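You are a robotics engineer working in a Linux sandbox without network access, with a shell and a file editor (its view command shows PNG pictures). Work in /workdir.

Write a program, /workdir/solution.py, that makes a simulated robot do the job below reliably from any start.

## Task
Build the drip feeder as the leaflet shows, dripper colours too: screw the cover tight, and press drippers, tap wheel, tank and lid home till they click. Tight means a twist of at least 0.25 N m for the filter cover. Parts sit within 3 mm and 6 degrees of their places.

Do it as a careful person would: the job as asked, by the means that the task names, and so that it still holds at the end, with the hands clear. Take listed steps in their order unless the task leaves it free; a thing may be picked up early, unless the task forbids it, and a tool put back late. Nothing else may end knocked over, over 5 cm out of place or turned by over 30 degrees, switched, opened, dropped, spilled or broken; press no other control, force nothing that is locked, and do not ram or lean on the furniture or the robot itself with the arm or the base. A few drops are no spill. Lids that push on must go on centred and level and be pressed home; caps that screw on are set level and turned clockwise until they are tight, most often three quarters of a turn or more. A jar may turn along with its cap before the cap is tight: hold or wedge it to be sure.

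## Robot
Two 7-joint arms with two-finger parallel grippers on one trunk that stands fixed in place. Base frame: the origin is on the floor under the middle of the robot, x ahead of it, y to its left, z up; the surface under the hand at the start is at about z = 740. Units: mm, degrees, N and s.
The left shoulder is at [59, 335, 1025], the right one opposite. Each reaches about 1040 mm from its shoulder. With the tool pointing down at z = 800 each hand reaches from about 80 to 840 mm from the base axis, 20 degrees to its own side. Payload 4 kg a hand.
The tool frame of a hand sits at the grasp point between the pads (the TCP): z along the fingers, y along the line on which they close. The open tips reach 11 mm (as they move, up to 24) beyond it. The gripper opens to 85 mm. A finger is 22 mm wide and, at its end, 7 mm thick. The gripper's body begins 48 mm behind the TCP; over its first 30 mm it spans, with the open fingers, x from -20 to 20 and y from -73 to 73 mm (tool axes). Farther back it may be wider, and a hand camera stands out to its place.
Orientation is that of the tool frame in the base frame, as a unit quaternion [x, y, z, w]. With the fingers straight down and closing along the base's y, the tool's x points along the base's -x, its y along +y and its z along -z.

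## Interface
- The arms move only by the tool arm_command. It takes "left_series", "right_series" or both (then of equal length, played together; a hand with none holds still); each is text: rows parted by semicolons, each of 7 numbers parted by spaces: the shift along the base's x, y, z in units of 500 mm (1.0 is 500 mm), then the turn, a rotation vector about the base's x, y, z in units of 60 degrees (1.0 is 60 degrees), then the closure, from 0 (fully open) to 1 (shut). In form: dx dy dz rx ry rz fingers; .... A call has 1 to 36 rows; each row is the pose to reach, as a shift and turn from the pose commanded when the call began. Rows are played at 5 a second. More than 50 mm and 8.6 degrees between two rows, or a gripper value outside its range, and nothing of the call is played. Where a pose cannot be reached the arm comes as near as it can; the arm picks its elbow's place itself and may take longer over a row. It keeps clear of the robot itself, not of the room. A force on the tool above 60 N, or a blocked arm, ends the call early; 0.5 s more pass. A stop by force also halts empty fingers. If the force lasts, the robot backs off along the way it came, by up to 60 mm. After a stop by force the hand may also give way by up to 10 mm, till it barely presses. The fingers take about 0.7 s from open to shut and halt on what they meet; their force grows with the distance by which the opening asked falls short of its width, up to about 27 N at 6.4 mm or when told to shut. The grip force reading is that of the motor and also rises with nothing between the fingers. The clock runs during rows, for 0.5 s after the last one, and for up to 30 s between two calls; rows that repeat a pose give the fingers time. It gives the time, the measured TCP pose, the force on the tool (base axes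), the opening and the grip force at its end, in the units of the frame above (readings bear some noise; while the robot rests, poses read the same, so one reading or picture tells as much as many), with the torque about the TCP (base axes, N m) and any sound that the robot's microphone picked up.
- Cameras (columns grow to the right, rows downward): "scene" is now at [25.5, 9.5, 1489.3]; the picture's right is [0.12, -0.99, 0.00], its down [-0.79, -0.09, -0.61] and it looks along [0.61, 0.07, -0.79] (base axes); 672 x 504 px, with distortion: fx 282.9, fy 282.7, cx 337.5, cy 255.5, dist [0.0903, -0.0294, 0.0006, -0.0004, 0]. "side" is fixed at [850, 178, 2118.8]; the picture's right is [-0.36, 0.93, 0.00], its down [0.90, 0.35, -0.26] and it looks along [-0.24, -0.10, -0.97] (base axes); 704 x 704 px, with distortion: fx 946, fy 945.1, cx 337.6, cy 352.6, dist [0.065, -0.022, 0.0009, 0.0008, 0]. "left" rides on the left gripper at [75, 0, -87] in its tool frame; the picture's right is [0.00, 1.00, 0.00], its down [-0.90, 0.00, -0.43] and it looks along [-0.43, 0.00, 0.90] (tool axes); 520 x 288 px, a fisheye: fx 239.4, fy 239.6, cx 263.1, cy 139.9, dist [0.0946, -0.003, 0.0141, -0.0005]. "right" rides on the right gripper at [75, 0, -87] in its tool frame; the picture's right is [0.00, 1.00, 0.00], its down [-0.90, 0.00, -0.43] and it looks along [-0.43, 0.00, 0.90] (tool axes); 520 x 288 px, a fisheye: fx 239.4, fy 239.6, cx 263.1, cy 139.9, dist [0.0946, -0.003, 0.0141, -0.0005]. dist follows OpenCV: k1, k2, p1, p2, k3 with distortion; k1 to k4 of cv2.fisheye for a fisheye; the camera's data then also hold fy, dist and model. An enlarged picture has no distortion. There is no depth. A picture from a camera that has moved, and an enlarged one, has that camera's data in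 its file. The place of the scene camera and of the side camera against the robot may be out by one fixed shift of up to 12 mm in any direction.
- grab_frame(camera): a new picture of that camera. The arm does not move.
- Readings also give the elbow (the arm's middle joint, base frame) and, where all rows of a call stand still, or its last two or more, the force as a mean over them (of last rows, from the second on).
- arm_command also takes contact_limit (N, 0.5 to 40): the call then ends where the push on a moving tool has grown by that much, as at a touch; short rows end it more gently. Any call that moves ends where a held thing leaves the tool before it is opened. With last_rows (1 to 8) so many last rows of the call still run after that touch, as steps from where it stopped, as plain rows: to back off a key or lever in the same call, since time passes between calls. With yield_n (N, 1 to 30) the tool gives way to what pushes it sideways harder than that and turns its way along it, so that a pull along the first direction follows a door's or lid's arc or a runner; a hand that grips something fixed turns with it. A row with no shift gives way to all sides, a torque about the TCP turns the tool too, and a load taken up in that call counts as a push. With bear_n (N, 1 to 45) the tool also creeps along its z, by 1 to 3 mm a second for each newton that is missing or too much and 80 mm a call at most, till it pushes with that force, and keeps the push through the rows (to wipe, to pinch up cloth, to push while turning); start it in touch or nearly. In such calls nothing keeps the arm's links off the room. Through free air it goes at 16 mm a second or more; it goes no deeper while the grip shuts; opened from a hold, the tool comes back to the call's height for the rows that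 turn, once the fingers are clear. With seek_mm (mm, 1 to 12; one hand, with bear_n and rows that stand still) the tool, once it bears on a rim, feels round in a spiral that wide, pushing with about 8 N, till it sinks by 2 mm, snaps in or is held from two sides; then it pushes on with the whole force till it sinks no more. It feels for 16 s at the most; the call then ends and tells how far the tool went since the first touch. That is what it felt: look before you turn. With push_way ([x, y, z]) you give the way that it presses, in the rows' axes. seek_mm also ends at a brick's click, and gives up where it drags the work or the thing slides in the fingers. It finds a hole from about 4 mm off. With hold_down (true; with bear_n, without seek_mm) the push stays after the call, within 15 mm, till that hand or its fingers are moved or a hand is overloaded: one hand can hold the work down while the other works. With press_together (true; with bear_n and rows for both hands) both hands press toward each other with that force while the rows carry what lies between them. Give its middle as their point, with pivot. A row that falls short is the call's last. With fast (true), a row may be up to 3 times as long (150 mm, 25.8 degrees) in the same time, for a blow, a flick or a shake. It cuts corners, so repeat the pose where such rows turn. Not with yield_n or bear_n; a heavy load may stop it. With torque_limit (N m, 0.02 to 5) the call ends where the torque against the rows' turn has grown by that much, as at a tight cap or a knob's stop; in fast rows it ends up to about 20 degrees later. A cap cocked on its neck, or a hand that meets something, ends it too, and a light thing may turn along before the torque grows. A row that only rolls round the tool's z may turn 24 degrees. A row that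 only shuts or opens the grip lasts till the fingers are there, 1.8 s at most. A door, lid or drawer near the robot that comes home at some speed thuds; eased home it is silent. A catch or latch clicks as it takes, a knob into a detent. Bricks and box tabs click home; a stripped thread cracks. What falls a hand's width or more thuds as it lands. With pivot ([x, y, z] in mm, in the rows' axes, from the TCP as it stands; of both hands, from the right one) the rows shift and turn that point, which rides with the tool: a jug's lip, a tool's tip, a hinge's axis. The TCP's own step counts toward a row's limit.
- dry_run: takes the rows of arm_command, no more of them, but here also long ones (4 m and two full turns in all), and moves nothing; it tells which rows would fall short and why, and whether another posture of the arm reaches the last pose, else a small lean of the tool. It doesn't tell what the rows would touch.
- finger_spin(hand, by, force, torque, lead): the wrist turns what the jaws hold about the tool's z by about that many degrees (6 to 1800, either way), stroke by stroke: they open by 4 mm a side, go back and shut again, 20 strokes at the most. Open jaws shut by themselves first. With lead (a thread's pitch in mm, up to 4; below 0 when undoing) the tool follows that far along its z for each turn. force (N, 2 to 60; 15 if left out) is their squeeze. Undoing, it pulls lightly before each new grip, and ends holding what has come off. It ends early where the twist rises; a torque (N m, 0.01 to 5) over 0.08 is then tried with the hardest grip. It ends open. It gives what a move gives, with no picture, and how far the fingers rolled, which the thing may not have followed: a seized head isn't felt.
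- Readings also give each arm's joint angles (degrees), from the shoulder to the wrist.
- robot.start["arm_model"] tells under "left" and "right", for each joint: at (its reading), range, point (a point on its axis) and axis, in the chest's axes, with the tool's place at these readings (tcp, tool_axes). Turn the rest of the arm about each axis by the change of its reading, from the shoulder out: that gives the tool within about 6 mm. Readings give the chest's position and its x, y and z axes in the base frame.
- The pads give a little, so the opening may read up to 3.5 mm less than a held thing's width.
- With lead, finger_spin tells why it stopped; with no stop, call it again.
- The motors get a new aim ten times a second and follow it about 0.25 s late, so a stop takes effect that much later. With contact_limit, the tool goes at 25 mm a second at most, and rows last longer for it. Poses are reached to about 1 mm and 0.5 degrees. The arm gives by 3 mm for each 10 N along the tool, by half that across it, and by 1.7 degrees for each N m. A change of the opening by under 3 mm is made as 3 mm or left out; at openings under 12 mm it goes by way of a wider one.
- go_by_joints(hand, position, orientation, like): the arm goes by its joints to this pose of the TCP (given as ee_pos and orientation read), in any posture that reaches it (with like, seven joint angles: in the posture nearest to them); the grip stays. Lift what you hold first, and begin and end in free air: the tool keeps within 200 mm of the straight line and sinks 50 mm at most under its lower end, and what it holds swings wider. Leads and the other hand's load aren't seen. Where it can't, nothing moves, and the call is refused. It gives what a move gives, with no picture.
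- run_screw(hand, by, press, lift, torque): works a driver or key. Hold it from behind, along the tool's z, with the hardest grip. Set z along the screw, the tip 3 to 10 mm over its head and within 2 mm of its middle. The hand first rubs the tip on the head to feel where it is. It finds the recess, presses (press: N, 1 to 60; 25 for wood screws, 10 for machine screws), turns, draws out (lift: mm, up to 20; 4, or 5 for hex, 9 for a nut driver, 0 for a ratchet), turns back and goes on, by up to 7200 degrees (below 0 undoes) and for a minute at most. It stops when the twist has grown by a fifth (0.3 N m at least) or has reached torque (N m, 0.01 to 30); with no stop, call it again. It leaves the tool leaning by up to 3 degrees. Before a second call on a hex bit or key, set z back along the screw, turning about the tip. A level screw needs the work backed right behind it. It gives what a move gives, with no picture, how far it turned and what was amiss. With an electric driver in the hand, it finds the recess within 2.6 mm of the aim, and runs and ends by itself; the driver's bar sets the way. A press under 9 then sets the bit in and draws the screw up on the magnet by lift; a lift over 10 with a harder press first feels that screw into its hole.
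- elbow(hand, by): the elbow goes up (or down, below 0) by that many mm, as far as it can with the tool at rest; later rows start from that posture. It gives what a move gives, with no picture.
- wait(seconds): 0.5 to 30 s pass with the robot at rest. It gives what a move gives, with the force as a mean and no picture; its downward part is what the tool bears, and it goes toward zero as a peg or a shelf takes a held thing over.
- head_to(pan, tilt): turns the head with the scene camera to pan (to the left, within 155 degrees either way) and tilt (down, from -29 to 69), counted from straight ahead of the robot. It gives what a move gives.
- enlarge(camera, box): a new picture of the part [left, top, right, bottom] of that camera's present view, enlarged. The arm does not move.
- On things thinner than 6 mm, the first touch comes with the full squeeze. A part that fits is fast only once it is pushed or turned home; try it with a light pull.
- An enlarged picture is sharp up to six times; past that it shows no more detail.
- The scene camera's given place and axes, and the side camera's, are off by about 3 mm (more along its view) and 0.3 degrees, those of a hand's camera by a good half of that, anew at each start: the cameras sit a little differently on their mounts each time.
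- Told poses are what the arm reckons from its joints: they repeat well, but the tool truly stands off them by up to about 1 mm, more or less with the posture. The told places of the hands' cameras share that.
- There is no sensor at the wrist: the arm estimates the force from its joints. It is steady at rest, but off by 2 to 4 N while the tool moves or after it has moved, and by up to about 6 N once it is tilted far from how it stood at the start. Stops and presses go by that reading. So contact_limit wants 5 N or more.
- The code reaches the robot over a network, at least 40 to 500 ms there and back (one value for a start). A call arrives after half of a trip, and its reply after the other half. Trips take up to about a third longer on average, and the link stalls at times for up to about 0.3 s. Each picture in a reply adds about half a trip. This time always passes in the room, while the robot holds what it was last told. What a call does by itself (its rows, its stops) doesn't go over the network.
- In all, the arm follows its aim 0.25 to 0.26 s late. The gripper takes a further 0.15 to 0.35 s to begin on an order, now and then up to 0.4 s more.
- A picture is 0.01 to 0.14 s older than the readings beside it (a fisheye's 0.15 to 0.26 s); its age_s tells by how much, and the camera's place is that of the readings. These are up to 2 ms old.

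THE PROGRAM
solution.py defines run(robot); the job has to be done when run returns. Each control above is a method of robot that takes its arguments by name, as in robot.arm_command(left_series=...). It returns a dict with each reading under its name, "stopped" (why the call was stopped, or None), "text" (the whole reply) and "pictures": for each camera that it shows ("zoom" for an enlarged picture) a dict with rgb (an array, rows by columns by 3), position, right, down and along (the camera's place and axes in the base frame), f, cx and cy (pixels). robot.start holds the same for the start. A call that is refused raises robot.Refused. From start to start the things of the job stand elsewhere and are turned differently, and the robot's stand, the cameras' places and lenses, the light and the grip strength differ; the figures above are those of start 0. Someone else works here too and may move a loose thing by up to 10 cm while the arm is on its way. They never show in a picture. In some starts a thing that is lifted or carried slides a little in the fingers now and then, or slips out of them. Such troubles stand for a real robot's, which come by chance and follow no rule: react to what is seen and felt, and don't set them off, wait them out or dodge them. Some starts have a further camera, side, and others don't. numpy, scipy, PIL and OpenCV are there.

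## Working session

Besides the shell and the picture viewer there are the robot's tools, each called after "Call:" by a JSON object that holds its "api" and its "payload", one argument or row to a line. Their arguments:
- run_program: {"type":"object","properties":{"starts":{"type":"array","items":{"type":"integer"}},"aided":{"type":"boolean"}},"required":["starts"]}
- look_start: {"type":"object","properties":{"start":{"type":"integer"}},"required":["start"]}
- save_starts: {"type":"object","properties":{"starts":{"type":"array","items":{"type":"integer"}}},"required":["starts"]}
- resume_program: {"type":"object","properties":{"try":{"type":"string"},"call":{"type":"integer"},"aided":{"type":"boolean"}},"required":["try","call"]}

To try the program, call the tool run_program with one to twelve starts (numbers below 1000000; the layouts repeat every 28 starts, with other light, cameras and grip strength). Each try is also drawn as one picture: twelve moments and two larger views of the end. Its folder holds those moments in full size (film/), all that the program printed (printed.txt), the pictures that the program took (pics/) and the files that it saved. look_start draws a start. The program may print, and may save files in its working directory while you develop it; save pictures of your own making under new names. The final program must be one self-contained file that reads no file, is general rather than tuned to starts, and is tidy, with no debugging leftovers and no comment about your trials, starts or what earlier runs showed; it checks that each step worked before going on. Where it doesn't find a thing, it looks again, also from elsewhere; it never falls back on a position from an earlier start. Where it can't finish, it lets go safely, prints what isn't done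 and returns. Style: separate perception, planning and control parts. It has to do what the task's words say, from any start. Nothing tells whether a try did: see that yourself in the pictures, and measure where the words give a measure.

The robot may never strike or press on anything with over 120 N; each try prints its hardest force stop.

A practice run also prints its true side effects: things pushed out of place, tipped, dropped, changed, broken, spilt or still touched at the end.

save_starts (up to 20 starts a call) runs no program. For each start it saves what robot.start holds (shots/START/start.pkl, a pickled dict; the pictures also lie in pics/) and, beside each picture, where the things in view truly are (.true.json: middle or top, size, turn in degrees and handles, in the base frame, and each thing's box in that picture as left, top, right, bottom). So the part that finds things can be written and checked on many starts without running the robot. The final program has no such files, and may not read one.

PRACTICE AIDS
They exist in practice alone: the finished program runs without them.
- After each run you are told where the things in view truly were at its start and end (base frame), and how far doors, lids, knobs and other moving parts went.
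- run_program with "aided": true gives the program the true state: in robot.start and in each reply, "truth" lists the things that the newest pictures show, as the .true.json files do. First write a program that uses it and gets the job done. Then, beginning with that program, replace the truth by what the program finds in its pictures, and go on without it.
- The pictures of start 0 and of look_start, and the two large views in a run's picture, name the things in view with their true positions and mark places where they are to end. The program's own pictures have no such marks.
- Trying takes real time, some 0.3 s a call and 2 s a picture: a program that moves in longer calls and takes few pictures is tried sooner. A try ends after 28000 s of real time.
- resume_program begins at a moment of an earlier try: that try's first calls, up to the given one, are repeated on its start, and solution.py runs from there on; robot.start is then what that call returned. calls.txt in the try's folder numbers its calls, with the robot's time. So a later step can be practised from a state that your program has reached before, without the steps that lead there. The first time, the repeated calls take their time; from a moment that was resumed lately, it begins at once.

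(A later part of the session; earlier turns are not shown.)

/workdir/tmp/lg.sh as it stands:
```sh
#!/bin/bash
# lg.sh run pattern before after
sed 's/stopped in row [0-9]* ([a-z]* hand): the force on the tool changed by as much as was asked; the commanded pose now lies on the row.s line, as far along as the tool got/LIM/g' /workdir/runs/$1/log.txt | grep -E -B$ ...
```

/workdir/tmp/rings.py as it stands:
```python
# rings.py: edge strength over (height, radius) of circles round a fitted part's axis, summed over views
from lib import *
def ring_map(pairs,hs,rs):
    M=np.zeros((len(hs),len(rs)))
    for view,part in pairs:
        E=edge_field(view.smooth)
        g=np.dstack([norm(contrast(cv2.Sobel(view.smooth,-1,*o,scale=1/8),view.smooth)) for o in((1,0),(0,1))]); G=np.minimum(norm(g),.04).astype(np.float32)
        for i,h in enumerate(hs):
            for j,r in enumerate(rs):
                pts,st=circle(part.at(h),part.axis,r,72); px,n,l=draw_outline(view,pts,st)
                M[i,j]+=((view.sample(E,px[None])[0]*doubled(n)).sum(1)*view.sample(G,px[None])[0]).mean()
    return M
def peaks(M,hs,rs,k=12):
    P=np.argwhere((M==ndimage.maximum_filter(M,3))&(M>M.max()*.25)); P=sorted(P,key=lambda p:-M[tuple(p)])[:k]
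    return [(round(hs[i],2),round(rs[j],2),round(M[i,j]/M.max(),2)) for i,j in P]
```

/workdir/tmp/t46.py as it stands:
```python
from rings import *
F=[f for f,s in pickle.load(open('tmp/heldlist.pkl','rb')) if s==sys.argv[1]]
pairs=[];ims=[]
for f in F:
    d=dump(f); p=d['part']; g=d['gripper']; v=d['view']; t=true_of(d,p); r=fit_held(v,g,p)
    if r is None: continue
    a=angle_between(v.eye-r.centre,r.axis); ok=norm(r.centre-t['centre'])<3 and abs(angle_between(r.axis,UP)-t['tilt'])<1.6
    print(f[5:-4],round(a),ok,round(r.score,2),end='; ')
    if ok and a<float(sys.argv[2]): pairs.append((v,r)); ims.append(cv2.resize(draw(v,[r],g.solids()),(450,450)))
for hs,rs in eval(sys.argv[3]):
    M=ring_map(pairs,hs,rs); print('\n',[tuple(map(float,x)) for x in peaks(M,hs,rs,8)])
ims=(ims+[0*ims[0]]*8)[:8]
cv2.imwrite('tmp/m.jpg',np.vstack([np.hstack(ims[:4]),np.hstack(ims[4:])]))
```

```bash
cd /workdir && export OMP_NUM_THREADS=1 OPENBLAS_NUM_THREADS=1 && python3 tmp/t46.py 'tank lid' 90 '[(np.arange(-16,3,.25),np.arange(27,32,.1)),(np.arange(-3,16,.25),np.arange(6.5,11,.1))]'; for s in 1 10 3; do tmp/lg.sh 018_start$s 'seek_mm' 8 2 170 | tail -11; done
```

```text
016_start14/d137 26 False 0.54; 016_start21/d109 27 False 0.51; 016_start24/d149 15 True 0.55; 018_start1/d105 26 True 0.56; 018_start10/d108 26 False 0.53; 018_start11/d176 35 True 0.63; 018_start15/d120 25 True 0.6; 018_start17/d129 35 False 0.5; 018_start18/d110 21 False 0.58; 018_start2/d108 25 True 0.61; 018_start3/d105 27 False 0.57; 018_start5/d113 27 False 0.53; 018_start6/d118 35 True 0.59; 018_start9/d099 27 False 0.59; 
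 [(-1.0, 29.7, 1.0), (-4.25, 30.3, 0.88), (-2.25, 30.3, 0.88), (-13.0, 30.0, 0.68), (-12.25, 30.1, 0.68), (-8.5, 30.6, 0.54), (-3.75, 31.7, 0.32), (2.75, 29.4, 0.3)]

 [(12.5, 8.3, 1.0), (12.0, 8.1, 0.99), (10.25, 9.5, 0.57), (-1.5, 9.0, 0.49), (15.25, 8.1, 0.4), (9.0, 8.8, 0.36), (5.75, 10.0, 0.32), (15.75, 9.7, 0.32)]
 d106 mate (array([0.9, 4.7, 0.4]), 0.5) hit 1074 sup 0.71
 d107 mate (array([-0.1, -0.7, -0. ]), -0.2) hit 846 sup 0.57
  #400 t799 r 4 p [593.1  53.3 994.5] F [-1.9  1.  -1.1] Tz 0.03 o 17.6 g 34.7
 d108 held slid [-0.3  0.  -0.5] swung [-0.1  0.3 -0. ] s 0.54 err [0.4 2.3 1.1] tilt 3/0
 d109 mate (array([-0. ,  0.4,  0.2]), 0.3) hit 833 sup 0.75
 d110 mate (array([ 0.2, -0.1,  0. ]), 0.0) hit 730 sup 0.65
  #404 t801 r 2 p [593.   53.4 993.4] F [-1.3  0.6  0.3] Tz 0.03 o 17.6 g 34.6
  #405 t804 r 10 contact_limit=6 p [592.5  52.9 981.3] F [-1.8  0.4  1.5] Tz -0.06 o 17.6 g 35.0 STOP LIM LIM
  #406 t821 r 8 bear_n=12 push_way=[0, 0, -1] seek_mm=4 p [592.8  52.3 980.6] F [-4.4  5.1  6.7] Tz -0.15 o 17.6 g 34.6 the right tool went since the first touch: [0.1, -
  #407 t823 r 8 bear_n=12 push_way=[0, 0, -1] p [592.1  52.8 979.7] F [-5.3  5.6 10.1] Tz -0.15 o 17.6 g 34.7 heard: snap
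 inserted True [-1.  -0.7  2. ]
 d109 mate (array([-0.2, -0.7, -0.8]), -0.1) hit 1446 sup 0.73
 d110 mate (array([-0.4,  0.4, -0.6]), 0.0) hit 801 sup 0.69
  #406 t796 l 4 p [592.7 -42.2 994.9] F [-1.6  0.1  0.4] Tz 0.02 o 18.1 g 29.8
 d111 held slid [-0.1 -0.3 -0.4] swung [-0.3  0.1 -0. ] s 0.53 err [1.7 0.  1.1] tilt 2/1
 d112 mate (array([ 0.4, -0.1,  0.4]), 0.1) hit 1482 sup 0.76
 d113 mate (array([-0.3,  0.5, -0.5]), 0.0) hit 803 sup 0.67
  #410 t799 l 2 p [591.9 -43.6 995.4] F [-1.6  0.6 -0.3] Tz -0.09 o 18.1 g 29.7
  #411 t801 l 11 contact_limit=6 p [592.2 -42.7 982.5] F [-2.4  0.6  3.5] Tz -0.09 o 18.1 g 30.0 STOP LIM LIM
  #412 t818 l 8 bear_n=12 push_way=[0, 0, -1] seek_mm=4 p [590.4 -41.5 981.4] F [ 6.  -6.1  6.6] Tz -0.25 o 18.1 g 29.8 the left tool went since the first touch: [-1.6, 1
  #413 t821 l 8 bear_n=12 push_way=[0, 0, -1] p [590.3 -41.3 981.1] F [ 5.1 -4.7 11.6] Tz -0.2 o 18.1 g 29.9
  #414 t823 l 8 bear_n=18 push_way=[0, 0, -1] p [591.  -41.6 980.2] F [ 6.8 -5.8 17.7] Tz -0.27 o 18.1 g 29.6 heard: snap
 d106 mate (array([-0.3, -0.2, -0.1]), -0.0) hit 1839 sup 0.8
 d107 mate (array([-0.2,  0.4, -0.4]), -0.2) hit 1071 sup 0.72
  #382 t886 l 3 p [592.2   4.8 995.9] F [0.5 1.6 0.3] Tz 0.02 o 17.6 g 26.6
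 d108 held slid [-0.1 -0.2 -0.4] swung [0.2 0.2 0. ] s 0.58 err [-1.4 -1.6 -0.5] tilt 2/0
 d109 mate (array([ 0.2, -0.2,  0.2]), 0.2) hit 1651 sup 0.79
 d110 mate (array([-0.1,  0.3, -0.1]), -0.2) hit 972 sup 0.71
  #386 t891 l 2 p [592.2   3.9 996. ] F [0.9 1.1 0. ] Tz 0.02 o 17.6 g 26.6
  #387 t893 l 11 contact_limit=6 p [592.3   4.6 987.5] F [-0.8 -1.5  1. ] Tz 0.08 o 17.6 g 27.0 STOP LIM LIM
  #388 t899 l 8 bear_n=12 push_way=[0, 0, -1] seek_mm=4 p [592.2   4.9 980.5] F [-1.5 -0.9  1.5] Tz 0.11 o 17.6 g 26.8 STOP stopped in row 8 (left hand): it sank and bear
 inserted True [0.2 0.7 1.3]
  #389 t901 l 3 p [592.2   4.9 980.4] F [-0.2 -1.2  0.6] Tz 0.11 o 23.0 g 0.0
```

View /workdir/tmp/m.jpg

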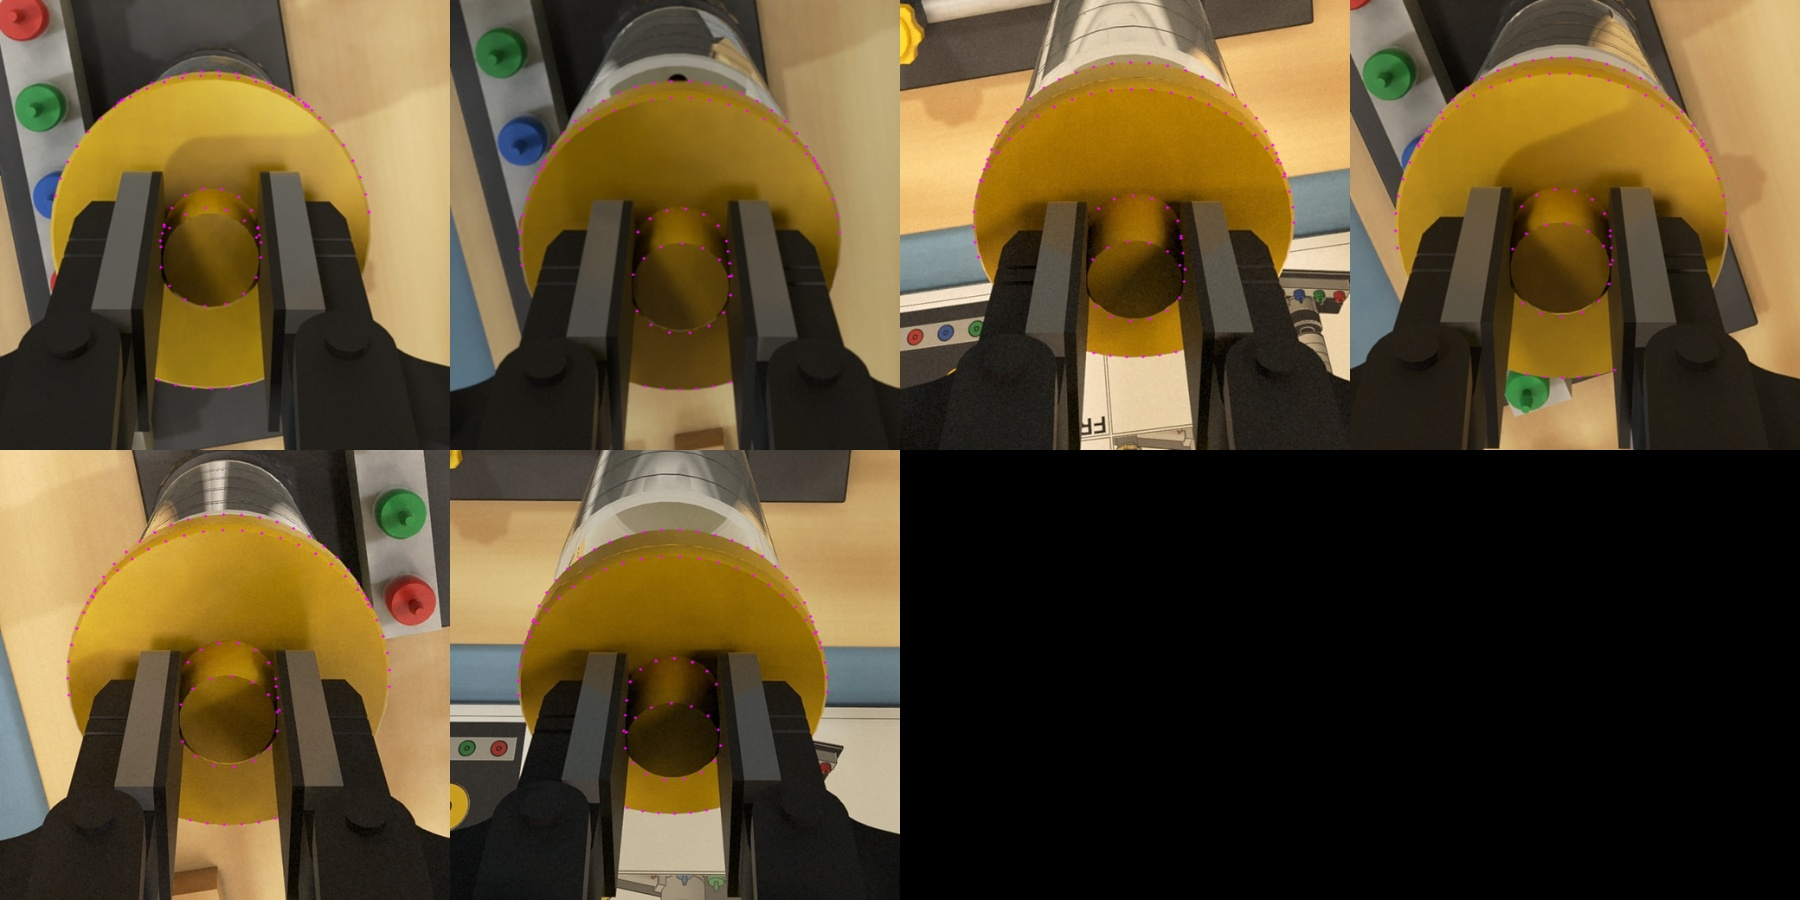

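```bash
cd /workdir && wc -l src/*.py && cat mk.sh && cat src/a_geometry.py src/b_models.py
```

```text
   138 src/a_geometry.py
   513 src/b_models.py
   528 src/c_perception.py
   106 src/d_kinematics.py
   153 src/e1_paths.py
   279 src/e2_grasps.py
   161 src/f_control.py
   210 src/g_cell.py
   240 src/h_task.py
  2328 total
#!/bin/bash
cd /workdir; if [ "$1" = final ]; then cat src/*.py > solution.py; else cat src/*.py tmp/dev.py $1 > solution.py; fi; python3 -c "import ast;ast.parse(open('solution.py').read())"; python3 -m pyflakes solution.py 2>/dev/null
import itertools
import re
from collections import Counter
from dataclasses import dataclass, field, replace
from functools import cache, cached_property

import cv2
import numpy as np
from scipy import ndimage
from scipy.spatial.transform import Rotation

# ----------------------------------------------------------------------------------------
# Geometry helpers (mm and degrees, base frame)
# ----------------------------------------------------------------------------------------

X, Y, UP = np.eye(3)


def vec(*values):
    return np.array(values, float)


def norm(v):
    return np.sqrt(np.einsum("...i,...i", v, v))


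def unit(v):
    v = np.asarray(v, float)
    return v / np.maximum(norm(v), 1e-9)[..., None]


def cross(a, b):
    return a[..., [1, 2, 0]] * b[..., [2, 0, 1]] - a[..., [2, 0, 1]] * b[..., [1, 2, 0]]


def turns(vectors):
    """Rotation matrix (or a stack of them) of a rotation vector."""
    return Rotation.from_rotvec(vectors, degrees=True).as_matrix()


def turn(axis, degrees):
    return turns(np.asarray(degrees, float)[..., None] * axis)


def rotvec(matrix):
    return Rotation.from_matrix(matrix).as_rotvec(degrees=True)


def angle_between(a, b):
    return np.degrees(np.arccos(np.clip(np.sum(unit(a) * unit(b), -1), -1, 1)))


def turn_between(a, b):
    """The angle of the rotation between two sets of axes (or stacks of them)."""
    return np.degrees(np.arccos(np.clip(((a * b).sum((-2, -1)) - 1) / 2, -1, 1)))


def heading(degrees):
    return vec(np.cos(np.radians(degrees)), np.sin(np.radians(degrees)), 0)


def basis(axis):
    """Two unit vectors square to the axis and to each other; the first is level."""
    first = unit(cross(UP, axis)) if abs(axis[2]) < 0.9999 else unit(cross(axis, X))
    return first, cross(axis, first)


def align(a, b):
    """The shortest rotation that takes direction a to direction b."""
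    pivot = cross(a, b)
    return turn(unit(pivot) if norm(pivot) > 1e-9 else basis(a)[0], angle_between(a, b))


def circle(centre, axis, radius, count):
    """Points on a circle and the stretch of it that each stands for."""
    first, second = basis(axis)
    angles = (np.arange(count)[:, None] + 0.5) * 2 * np.pi / count
    return (centre + radius * (np.cos(angles) * first + np.sin(angles) * second),
            (np.cos(angles) * second - np.sin(angles) * first) * radius * 2 * np.pi / count)


def segment(start, end, spacing):
    """Points along a line and the stretch of it that each stands for."""
    count = max(int(norm(end - start) / spacing), 1)
    shares = (np.arange(count)[:, None] + 0.5) / count
    return start + shares * (end - start), np.tile((end - start) / count, (count, 1))


def limbs(start, end, radii, eye, spacing):
    """The two lines that bound a rod or a cone as the eye sees it; none if it looks along it."""
    axis = unit(end - start)
    level = (eye - start) @ axis
    outward = eye - start - level * axis
    facing = (radii[0] + (radii[1] - radii[0]) * level / norm(end - start)) / max(norm(outward), 1e-6)
    if abs(facing) > 0.97:
        return []
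    ways = [facing * unit(outward) + side * np.sqrt(1 - facing ** 2) * cross(axis, unit(outward)) for side in (-1, 1)]
    return [segment(start + radii[0] * way, end + radii[1] * way, spacing) for way in ways]


def join(curves):
    return tuple(np.vstack(column) for column in zip(*curves))


@dataclass
class Frame:
    """A rigid pose: origin p and axes R (as columns)."""
    p: np.ndarray
    R: np.ndarray

    def to_world(self, points):
        return np.asarray(points, float) @ self.R.T + self.p

    def to_local(self, points):
        return (np.asarray(points, float) - self.p) @ self.R

    def shifted(self, by):
        return Frame(self.p + by, self.R)

    def turned(self, rotation, about):
        return Frame(about + rotation @ (self.p - about), rotation @ self.R)

    def moved(self, motion):
        return motion @ self

    def __matmul__(self, other):
        return Frame(self.to_world(other.p), self.R @ other.R)

    def inverse(self):
        return Frame(-self.R.T @ self.p, self.R.T)

    def is_near(self, other, distance, degrees):
        return norm(self.p - other.p) < distance and turn_between(self.R, other.R) < degrees


def tool_axes(yaw, lean=0.0):
    """Fingers down, leaning towards the heading `yaw`, with the camera on the far side."""
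    return turn(UP, yaw) @ turn(Y, -lean) @ np.diag([1.0, -1.0, -1.0])


# ----------------------------------------------------------------------------------------
# Models: solids, the kit's parts, the fixtures and the gripper
# ----------------------------------------------------------------------------------------

TABLE_Z, BOARD_Z = 740.0, 750.0


def box_distance(excess):
    return norm(np.maximum(excess, 0)) + np.minimum(excess.max(-1), 0)


def slab_crossing(starts, ways, half):
    """After how many of their `ways` lines enter and leave the range from -half to half."""
    ways = np.where(np.abs(ways) < 1e-9, 1e-9, ways)
    return -starts / ways - half / np.abs(ways), -starts / ways + half / np.abs(ways)


class Cylinder:
    def __init__(self, centre, axis, half, radius):
        self.centre, self.axis, self.half, self.radius = centre, axis, half, radius
        self.extent = half * np.abs(axis) + radius * np.sqrt(np.maximum(1 - axis ** 2, 0))

    def distance(self, points):
        offset = points - self.centre
        height = offset @ self.axis
        radius = np.sqrt(np.maximum((offset ** 2).sum(-1) - height ** 2, 0))
        return box_distance(np.stack([radius - self.radius, np.abs(height) - self.half], -1))

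    def crossing(self, points, ways, skin):
        """How far along their ways lines from these points enter and leave it, under its skin."""
        across = np.array(basis(self.axis)).T
        offset, drift = (points - self.centre) @ across, ways @ across
        room = (self.radius - skin) ** 2 - norm(offset) ** 2 + (offset * unit(drift)).sum(-1) ** 2
        side = slab_crossing((offset * unit(drift)).sum(-1), norm(drift), np.sign(room) * np.sqrt(np.abs(room)))
        ends = slab_crossing((points - self.centre) @ self.axis, ways @ self.axis, self.half - skin)
        return np.maximum(side[0], ends[0]), np.minimum(side[1], ends[1])

    def corners(self):
        return np.vstack([circle(self.centre + h * self.axis, self.axis, self.radius, 16)[0]
                          for h in (-self.half, self.half)])


class Box:
    SIGNS = np.array(list(itertools.product((-1, 1), repeat=3)))

    def __init__(self, frame, low, high):
        self.half = (vec(*high) - low) / 2
        self.centre, self.R = frame.to_world(self.half + low), frame.R
        self.extent = np.abs(self.R) @ self.half

    def distance(self, points):
        return box_distance(np.abs((points - self.centre) @ self.R) - self.half)

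    def crossing(self, points, ways, skin):
        enter, leave = slab_crossing((points - self.centre) @ self.R, ways @ self.R, self.half - skin)
        return enter.max(-1), leave.min(-1)

    def corners(self):
        return self.centre + (self.SIGNS * self.half) @ self.R.T

    def edges(self, spacing):
        corners = self.corners()
        return [segment(corners[a], corners[b], spacing) for a, b in itertools.combinations(range(8), 2)
                if a ^ b in (1, 2, 4)]


class Heap:
    """Crumpled cloth, known by the signed distance to its outline on a grid over the table."""
    HEIGHT = 70.0

    def __init__(self, origin, cell, outline_distance):
        self.origin, self.cell, self.outline_distance = origin, cell, outline_distance
        covered = origin + cell * np.argwhere(outline_distance < 8)
        self.extent = vec(*np.ptp(covered, axis=0), self.HEIGHT) / 2
        self.centre = vec(*covered.min(0), TABLE_Z) + self.extent

    def distance(self, points):
        cells = (points[:, :2] - self.origin).T / self.cell
        outside = ndimage.map_coordinates(self.outline_distance, cells, order=1, mode="nearest")
        return np.maximum(outside, 0.7 * (points[:, 2] - TABLE_Z - np.clip(8 - outside, 0, self.HEIGHT)))


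@dataclass(frozen=True, eq=False)
class Shape:
    """A turned part. Heights count from its middle, towards the end that is up when built in."""
    name: str
    sections: tuple   # (from, to, radius at from, radius at to, paint); paint None is the part's colour
    bores: tuple      # (from, to, radius)
    rings: tuple      # (height, radius) of the circles that show as edges
    bevels: tuple = ()  # (height, radius) of the circles that show only against the background
    peg: float = 0.0  # how much of it is in a hole when it stands upright
    lobes: int = 0    # how many lobes its widest section has

    @property
    def half(self):
        return self.sections[-1][1]

    @property
    def radius(self):
        return max(max(section[2:4]) for section in self.sections)

    @property
    def size(self):
        """No point of it lies farther from its middle."""
        return np.hypot(self.half, self.radius)

    @property
    def long(self):
        return self.half > self.radius

    def width_at(self, height):
        return 2 * max(max(r0, r1) for low, high, r0, r1, _ in self.sections if low <= height <= high)


DRIPPER = Shape("dripper",
                ((-19.5, -18.3, 2.9, 4, "black"), (-18.3, -7.7, 4, 4, "black"), (-7.7, -7.1, 9.65, 10.25, None),
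                 (-7.1, 7.2, 10.25, 10.25, None), (7.2, 7.8, 10.25, 9.65, None), (7.8, 13.8, 2.4, 2.4, None),
                 (13.8, 19.5, 3.25, 2, None)),
                (), ((-19.6, 2.85), (-7.7, 9.65), (7.8, 9.65), (19.4, 2)),
                bevels=((-7.1, 10.25), (7.2, 10.25)), peg=11.8)
WHEEL = Shape("tap wheel",
              ((-7, -3.2, 7.8, 8, None), (-3.2, 3.7, 16, 16, None), (3.7, 7, 12, 11.3, None)),
              ((-7, 3, 4.5),),
              ((-6.1, 4.5), (-7.4, 5.5), (-7.4, 7.4), (-3.2, 15.95), (3.7, 15.95), (6.8, 11.3)),
              bevels=((-6.7, 8),), lobes=8)
SCREEN = Shape("filter screen",
               ((-26, -18, 15, 15, None), (-18, 18, 13.5, 13.5, None), (18, 26, 15, 15, None)),
               ((-26, 26, 11),), ((-25.9, 14.9), (-26, 11), (-18, 14.9), (18, 14.9), (25.9, 14.9), (26, 11)))
SEAL = Shape("orange seal",
             ((-6.5, -5, 9.4, 10.2, None), (-5, -1.4, 10.2, 10.2, None), (-1.4, 5.7, 16, 16, None),
              (5.7, 6.5, 16, 15.3, None)),
             ((-6.5, 6.5, 5),), ((-6.5, 5), (-6.4, 9.4), (-1.3, 15.9), (6.5, 15.3), (6.5, 5)), bevels=((5.7, 16),))
COVER = Shape("filter cover",
              ((-24.5, 8, 29.35, 29.35, None), (8, 10.7, 28.8, 28.8, None), (10.7, 24.5, 13, 13, None)),
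              ((-24.5, 8, 26.5), (10, 24.5, 8)), ((-24.4, 29.25), (10.55, 28.65), (24.3, 12.7), (24.6, 9)))
TANK = Shape("feed tank",
             ((-59.5, -47.5, 6.9, 6.9, None), (-47.5, -40.5, 10, 27, None), (-40.5, 59.5, 27, 27, None)),
             ((-39.5, 59.5, 25), (-44, -39.5, 10)),
             ((-59.4, 5.5), (-47.5, 6.9), (-44, 3.75), (-39.5, 25), (-40.4, 27), (-37, 27), (59.5, 27), (59.5, 25),
              *((mark + side, 27) for mark in (-14.9, 6.2, 27.3, 48.4) for side in (-0.5, 0.5))), peg=12)
LID = Shape("tank lid",
            ((-13, -1, 30, 30, None), (-1, 13, 8.8, 8.8, None)),
            ((-13, -4, 27.5),), ((-13.1, 29.95), (-1, 29.75), (-0.9, 8.9), (12.8, 8.45)))

COLOURS = {WHEEL: "yellow", SCREEN: "grey", SEAL: "orange", COVER: "black", TANK: "grey", LID: "yellow"}
DRIPPER_COLOURS = ("red", "green", "blue")
SEARCH_ORDER = (DRIPPER, LID, WHEEL, SEAL, COVER, TANK, SCREEN)   # the plainest to tell come first


@dataclass(frozen=True)
class Fitting:
    """Where a kind of part may be gripped and how it goes in."""
    bands: tuple           # (from, to, cost) of the stretches of its side that the pads may take
    places: tuple          # of its middle when it is home, in the feeder's frame
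    entry: float           # how far above its place it would come to rest on its mate's rim
    clicks: bool = False   # it is pressed home till it clicks
    thread: float = 0.0    # how far it is screwed down
    soft: bool = False     # it has to be held lightly to stay round


FITTINGS = {   # in the leaflet's order
    DRIPPER: Fitting(((-7.7, 7.8, 0),), tuple((-40, 100 - 40 * i, 43.7) for i in range(6)), 11.8, clicks=True),
    WHEEL: Fitting(((-3.2, 3.7, 0),), ((35, -60, 47),), 10, clicks=True),
    SCREEN: Fitting(((18, 26, 0),), ((35, 45, 42),), 44),
    SEAL: Fitting(((-1.4, 6.5, 0),), ((35, 45, 69.4),), 5.1, soft=True),
    COVER: Fitting(((-10, 8, 0), (10.7, 24.5, 1)), ((35, 45, 70),), 14.5, thread=9.3),
    TANK: Fitting(((-25, 5, 0.3), (-5, 25, 0), (15, 45, 0.3)), ((35, 45, 141),), 13, clicks=True),
    LID: Fitting(((-1, 13, 0), (-13, -1, 1)), ((35, 45, 204),), 9.5, clicks=True),
}


@dataclass(eq=False)
class Part:
    shape: Shape
    colour: str
    centre: np.ndarray
    axis: np.ndarray
    spoke: np.ndarray = field(default_factory=lambda: heading(10))   # towards one of its lobes
    score: float = 0.0
    squash: np.ndarray = field(default_factory=lambda: np.zeros(3))  # the share of its width that it gives

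    @property
    def kind(self):
        return self.shape, self.colour

    @property
    def name(self):
        return f"{self.colour} dripper" if self.shape is DRIPPER else self.shape.name

    def at(self, height):
        return self.centre + height * self.axis

    def moved(self, motion):
        return replace(self, centre=motion.to_world(self.centre), axis=motion.R @ self.axis,
                       spoke=motion.R @ self.spoke, squash=motion.R @ self.squash)

    def solids(self):
        return [Cylinder(self.at((low + high) / 2), self.axis, (high - low) / 2, max(r0, r1))
                for low, high, r0, r1, _ in self.shape.sections]

    def contains(self, points, skin):
        """Which points lie deeper than `skin` in the material."""
        height = (points - self.centre) @ self.axis
        radius = norm(points - self.at(height[..., None]))
        inside = np.zeros(height.shape, bool)
        for low, high, r0, r1, _ in self.shape.sections:
            wall = r0 + (r1 - r0) * (height - low) / (high - low)
            inside |= (height > low + skin / 4) & (height < high - skin / 4) & (radius < wall - skin)
        for low, high, r in self.shape.bores:
            inside &= ~((height > low - skin) & (height < high + skin) & (radius < r + skin))
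        return inside

    def hulls(self):
        """For each section, points whose convex hull it is."""
        ring = circle(0, self.axis, 1, 24)[0]
        return [np.vstack([self.at(low) + r0 * ring, self.at(high) + r1 * ring])
                for low, high, r0, r1, _ in self.shape.sections]

    def footing(self):
        """Points of its skin that it may rest on; upright, its peg is taken to be in a hole."""
        points = np.vstack(self.hulls())
        sunk = self.shape.peg if self.axis[2] > 0.97 else 0
        return points[(points - self.centre) @ self.axis > sunk - self.shape.half - 0.1]

    def patches(self, eye):
        """Convex patches and their paints, in the order in which to paint them."""
        level = (eye - self.centre) @ self.axis
        patches = [(abs(level - (low + high) / 2), hull, paint or self.colour)
                   for hull, (low, high, _, _, paint) in zip(self.hulls(), self.shape.sections)]
        patches = [patch[1:] for patch in sorted(patches, key=lambda patch: -patch[0])]
        end = np.sign(level) * self.shape.half
        return patches + [(circle(self.at(end), self.axis, r, 16)[0], "hollow")
                          for low, high, r in self.shape.bores if end in (low, high) and abs(level) > abs(end)]

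    def outline(self, eye):
        """Samples of the edges and limbs that the part itself does not hide."""
        shape = self.shape
        spacing = shape.radius / 8
        curves = [circle(self.at(h), self.axis, r, max(int(7 * r / spacing), 8)) for h, r in shape.bevels + shape.rings]
        soft = sum(len(points) for points, _ in curves[:len(shape.bevels)])
        for low, high, r0, r1, _ in shape.sections:
            if high - low > 3:
                curves += limbs(self.at(low), self.at(high), (r0, r1), eye, spacing)
        points, stretches = join(curves)
        sight = unit(eye - points)[:, None]
        shown = ~self.contains(points[:, None] + np.geomspace(0.7, 2 * shape.size, 28)[:, None] * sight, 0.2).any(1)
        shown[:soft] &= ~self.contains((points[:, None] + vec(-1.5, -0.5, 0.5)[:, None] * sight)[:soft], 0.04).any(1)
        points, stretches = points[shown], stretches[shown]
        return self.deformed(points), 10 * (self.deformed(points + stretches / 10) - self.deformed(points))

    def deformed(self, points):
        """Points of the turned shape, moved in to the hollows between its lobes and by its squash."""
        radial = points - self.at(((points - self.centre) @ self.axis)[:, None])
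        across = cross(self.axis, self.spoke)
        angle = np.arctan2(radial @ across, radial @ cross(across, self.axis))
        depth = np.clip(1 - 1.35 * np.cos(self.shape.lobes * angle), 0, 2) * (norm(radial) > self.shape.radius - 1)
        return points - depth[:, None] * unit(radial) - np.outer(radial @ unit(self.squash), self.squash)

    def spins(self):
        """The part as it is and, if it has lobes, turned by shares of a lobe."""
        turns = np.arange(3) * 120 / self.shape.lobes if self.shape.lobes else [0.0]
        return [replace(self, spoke=turn(self.axis, degrees) @ self.spoke) for degrees in turns]


def solids_of(parts):
    return [solid for part in parts for solid in part.solids()]


@dataclass
class Fixture:
    """A thing that stands upright and stays where it is."""
    frame: Frame
    score: float = 0.0

    @property
    def centre(self):
        return self.frame.p

    def moved(self, motion):
        return replace(self, frame=motion @ self.frame)

    def box(self, corners):
        return Box(self.frame, *corners)


class Board(Fixture):
    """The plywood board with its two dripper racks and the tank's stand; z = 0 on its top."""
    colour = "wood"
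    SLAB = ((-130, -340, -10), (130, 340, 0))
    BLOCKS = (((-99, -314, 0), (-71, -176, 16)), ((-39, -314, 0), (-11, -176, 16)),
              ((44, 254, 0), (96, 306, 20)))
    HOLES = [((x, y, 16), 4.5) for x in (-85, -25) for y in (-190, -245, -300)] + [((70, 280, 20), 7)]

    def solids(self):
        return [self.box(corners) for corners in (self.SLAB, *self.BLOCKS)]

    def patches(self, eye):
        return [(self.box(self.SLAB).corners(), "wood")]

    def outline(self, eye):
        holes = [circle(self.frame.to_world(centre), UP, radius, 8) for centre, radius in self.HOLES]
        return unhidden(*join(holes + [edge for box in self.solids() for edge in box.edges(12)]), eye, self.solids())


class Feeder(Fixture):
    """The feeder's base; z = 0 under the middle of its plate, the row of holes towards -x."""
    colour = "black"
    PLATE = ((-75, -130, 0), (75, 130, 8.3))
    MANIFOLD = ((-55, -120, 8), (-25, 120, 36))
    HOLES = [(-40, 100 - 40 * i, 36) for i in range(6)]
    RODS = (   # (from, to, radius, paint): two pipes, the tap's post, its spindle and the filter bowl
        ((35, -48, 18), (35, 19, 18), 6, "white"), ((-25, -60, 18), (23, -60, 18), 6, "white"),
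        ((35, -60, 8), (35, -60, 40), 12, "black"), ((35, -60, 40), (35, -60, 50), 4, "hollow"),
        ((35, 45, 8), (35, 45, 60), 26.1, "hollow"))
    RIMS = (((35, -60, 40), 12), ((35, -60, 50), 3), ((35, 45, 60), 26.1), ((35, 45, 60), 21.9))

    def solids(self):
        rods = [(*self.frame.to_world([start, end]), radius) for start, end, radius, _ in self.RODS]
        return [self.box(self.PLATE), *(Cylinder((a + b) / 2, unit(b - a), norm(b - a) / 2, radius) for a, b, radius in rods),
                self.box(self.MANIFOLD)]

    def patches(self, eye):
        paints = "black", *(rod[3] for rod in self.RODS), "white"
        return [(solid.corners(), paint) for solid, paint in zip(self.solids(), paints)]

    def outline(self, eye):
        rounds = [(hole, 4.45) for hole in self.HOLES] + list(self.RIMS)
        curves = [circle(self.frame.to_world(centre), UP, radius, int(12 + radius)) for centre, radius in rounds]
        for start, end, radius, _ in self.RODS:
            curves += limbs(*self.frame.to_world([start, end]), (radius, radius), eye, 5)
        curves += self.box(self.PLATE).edges(12) + self.box(self.MANIFOLD).edges(8)
        return unhidden(*join(curves), eye, self.solids())


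class Leaflet(Fixture):
    """The leaflet on its stand; the origin is the middle of the sheet's lower edge."""
    colour = "white"
    WIDTH, LENGTH, LEAN = 420.0, 297.0, 25.8

    @property
    def sheet(self):
        """Frame of the sheet: z runs up it, y to its left, x into it."""
        return Frame(self.frame.p, self.frame.R @ turn(Y, self.LEAN))

    def face(self):
        return self.sheet.to_world([(0, side * self.WIDTH / 2, up * self.LENGTH)
                                    for side, up in ((1, 0), (-1, 0), (-1, 1), (1, 1))])

    def solids(self):
        half = self.WIDTH / 2
        return [Box(self.sheet, (-3, -half - 3, 0), (25, half + 3, self.LENGTH + 3)),
                self.box(((75, -half, 0), (200, half, 150)))]

    def patches(self, eye):
        return [(self.face(), "white")]

    def outline(self, eye):
        face = self.face()
        return join([segment(a, b, 12) for a, b in zip(face, np.roll(face, 1, 0))])


@dataclass
class Assembly:
    """The feeder with the parts that are built into it, as seen around the point `centre`."""
    feeder: Feeder
    parts: list
    centre: np.ndarray

    def moved(self, motion):
        return Assembly(self.feeder.moved(motion), [part.moved(motion) for part in self.parts], motion.to_world(self.centre))

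    def outline(self, eye):
        curves = [unhidden(*self.feeder.outline(eye), eye, solids_of(self.parts))]
        for part in self.parts:
            if part.shape not in (SCREEN, SEAL):
                points, stretches = part.outline(eye)
                others = self.feeder.solids() + solids_of(other for other in self.parts if other is not part)
                curves.append(unhidden(points[::3], 3 * stretches[::3], eye, others))
        return join(curves)


def unhidden(points, stretches, eye, solids):
    """The samples of an outline that none of the solids hides from the eye."""
    shown = np.ones(len(points), bool)
    for solid in solids:
        enter, leave = solid.crossing(points, unit(eye - points), 0.25)
        shown &= np.maximum(enter, 1.5) >= np.minimum(leave, norm(eye - points))
    return points[shown], stretches[shown]


@dataclass
class Gripper:
    """The gripper at a pose and an opening."""
    tool: Frame
    opening: float

    @property
    def centre(self):
        return self.tool.p

    def moved(self, motion):
        return replace(self, tool=motion @ self.tool)

    @staticmethod
    def tip(opening):
        """How far the finger tips reach beyond the TCP."""
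        return np.sqrt(57.1 ** 2 - (opening / 2 - 5.4) ** 2) - 32.6

    def solids(self):
        tip, inner = self.tip(self.opening), self.opening / 2
        finger = (((-11.5, inner - 0.5, tip - 39), (11.5, inner + 8.5, tip + 0.5)),
                  ((-14, inner + 5, tip - 60), (14, inner + 15, tip - 6)),
                  ((-20, inner - 2, -90), (20, inner + 40, tip - 39)))
        return [Box(Frame(self.tool.p, self.tool.R @ turn(UP, side)), *corners)
                for side in (0, 180) for corners in finger] + [Box(self.tool, (-22, -60, -110), (22, 60, -48))]

    def outline(self, eye):
        """The edges of the pads that the hand's camera sees against the background."""
        tip, inner = self.tip(self.opening), self.opening / 2 + 0.27
        lines = (((-11, inner, tip - 26), (-11, inner, tip - 5)), ((-6, inner, tip), (6, inner, tip)),
                 ((10.2, inner + 1.5, tip - 0.6), (10.2, inner + 6, tip - 0.6)))
        return join([segment(*self.tool.to_world(vec(1, side, 1) * ends), spacing)
                     for side in (-1, 1) for ends, spacing in zip(lines, (1, 1, 0.3))])

    @classmethod
    def finger_spheres(cls, opening):
        """The fingers as (x, y, z, radius) in the tool frame."""
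        tip, inner = cls.tip(opening), opening / 2
        pad = [(x, inner + y, tip - z, 2) for x in (-9, -4.5, 0, 4.5, 9) for y in (2, 5.3)
               for z in (2, 6.5, 12, 18, 26, 35) if abs(x) < 9 or z > 2]
        pad += [(x, inner + 3.7, tip - 3.7, 3.7) for x in (-7.3, 7.3)]
        back = [(x, inner + 10, tip - z, 4) for x in (-4, 4) for z in (10.5, 17, 24, 32)]
        knuckle = [(x, inner + y, tip - z, 8) for x in (-6, 6) for y, z in ((8, 46), (18, 48), (27, 48))]
        link = [(x, inner + 27 + share * (34 - inner), tip - 48 - share * 48, 11)
                for x in (-8, 8) for share in (0.35, 0.7, 1)]
        one = np.array(pad + back + knuckle + link, float)
        return np.vstack([one, one * vec(1, -1, 1, 1)])

    @classmethod
    def spheres(cls, opening):
        return np.vstack([cls.finger_spheres(opening), cls.body_spheres()])

    @staticmethod
    def body_spheres():
        palm = [(0, y, z, 21) for y, z in ((-12, -68), (12, -68), (-25, -88), (25, -88))]
        wrist = [(0, 0, z, r) for z, r in ((-125, 43), (-155, 46), (-190, 50), (-230, 50), (-270, 52), (-310, 56))]
        box = [(-42, y, z, 17) for y in (-8, 8) for z in (-92, -116)]
        camera = [(82, y, -102, 23) for y in (-6, 6)] + [(62, y, -148, 29) for y in (-28, 0, 28)]
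        return np.array(palm + wrist + box + camera, float)


def inset(corners, point):
    """How far a point lies inside an outline on the table."""
    return cv2.pointPolygonTest(corners.astype(np.float32), tuple(map(float, point[:2])), True)


@dataclass
class World:
    """What is known of the table."""
    table: np.ndarray   # the corners of its top
    board: Board
    feeder: Feeder
    leaflet: Leaflet
    heaps: list = field(default_factory=list)
    loose: list = field(default_factory=list)
    built: list = field(default_factory=list)
    seats: list = field(default_factory=list)     # the parts still to be built in, each at its place
    shunned: list = field(default_factory=list)   # tool poses that have led to trouble

    def missing(self):
        """The kinds of the parts that are still needed and not known to lie anywhere."""
        return list((Counter(seat.kind for seat in self.seats) - Counter(part.kind for part in self.loose)).elements())

    def take_in(self, found):
        """Parts that were found replace those known so far; the ones not seen are kept."""
        known, self.loose = self.loose, list(found)
        for part in known:
            if part.kind in self.missing() and all(norm(part.centre - new.centre) > 20 for new in found):
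                self.loose.append(part)

    def forget(self, part):
        self.loose = [other for other in self.loose if norm(other.centre - part.centre) > 1]

    def move_feeder(self, feeder):
        motion = feeder.frame @ self.feeder.frame.inverse()
        self.feeder = feeder
        for part in self.built + self.seats:
            part.centre, part.spoke = motion.to_world(part.centre), motion.R @ part.spoke

    def floors(self):
        table = Box(Frame(vec(0, 0, TABLE_Z), np.eye(3)), (-2000, -2000, -500), (2000, 2000, 0))
        return [table] + self.board.solids() + self.feeder.solids() + solids_of(self.built)

    def solids(self, without=None):
        return self.floors() + self.leaflet.solids() + solids_of(part for part in self.loose if part is not without)

    def floor_under(self, points, margin):
        """Height of the highest floor that reaches `margin` past each point on all sides."""
        heights = np.full(len(points), TABLE_Z)
        low, high = points.min(0), points.max(0)
        for solid in self.floors()[1:]:
            if (solid.centre + solid.extent < low)[:2].any() or (solid.centre - solid.extent > high)[:2].any():
                continue
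            over = solid.distance(points * vec(1, 1, 0) + UP * solid.centre[2]) < -margin
            heights[over] = np.maximum(heights[over], solid.centre[2] + solid.extent[2])
        return heights

    def drop_heights(self, part, centres, margin):
        """How far the part would fall from each of these places."""
        points = (part.footing() - part.centre + centres[:, None]).reshape(-1, 3)
        return (points[:, 2] - self.floor_under(points, margin)).reshape(len(centres), -1).min(1)
```

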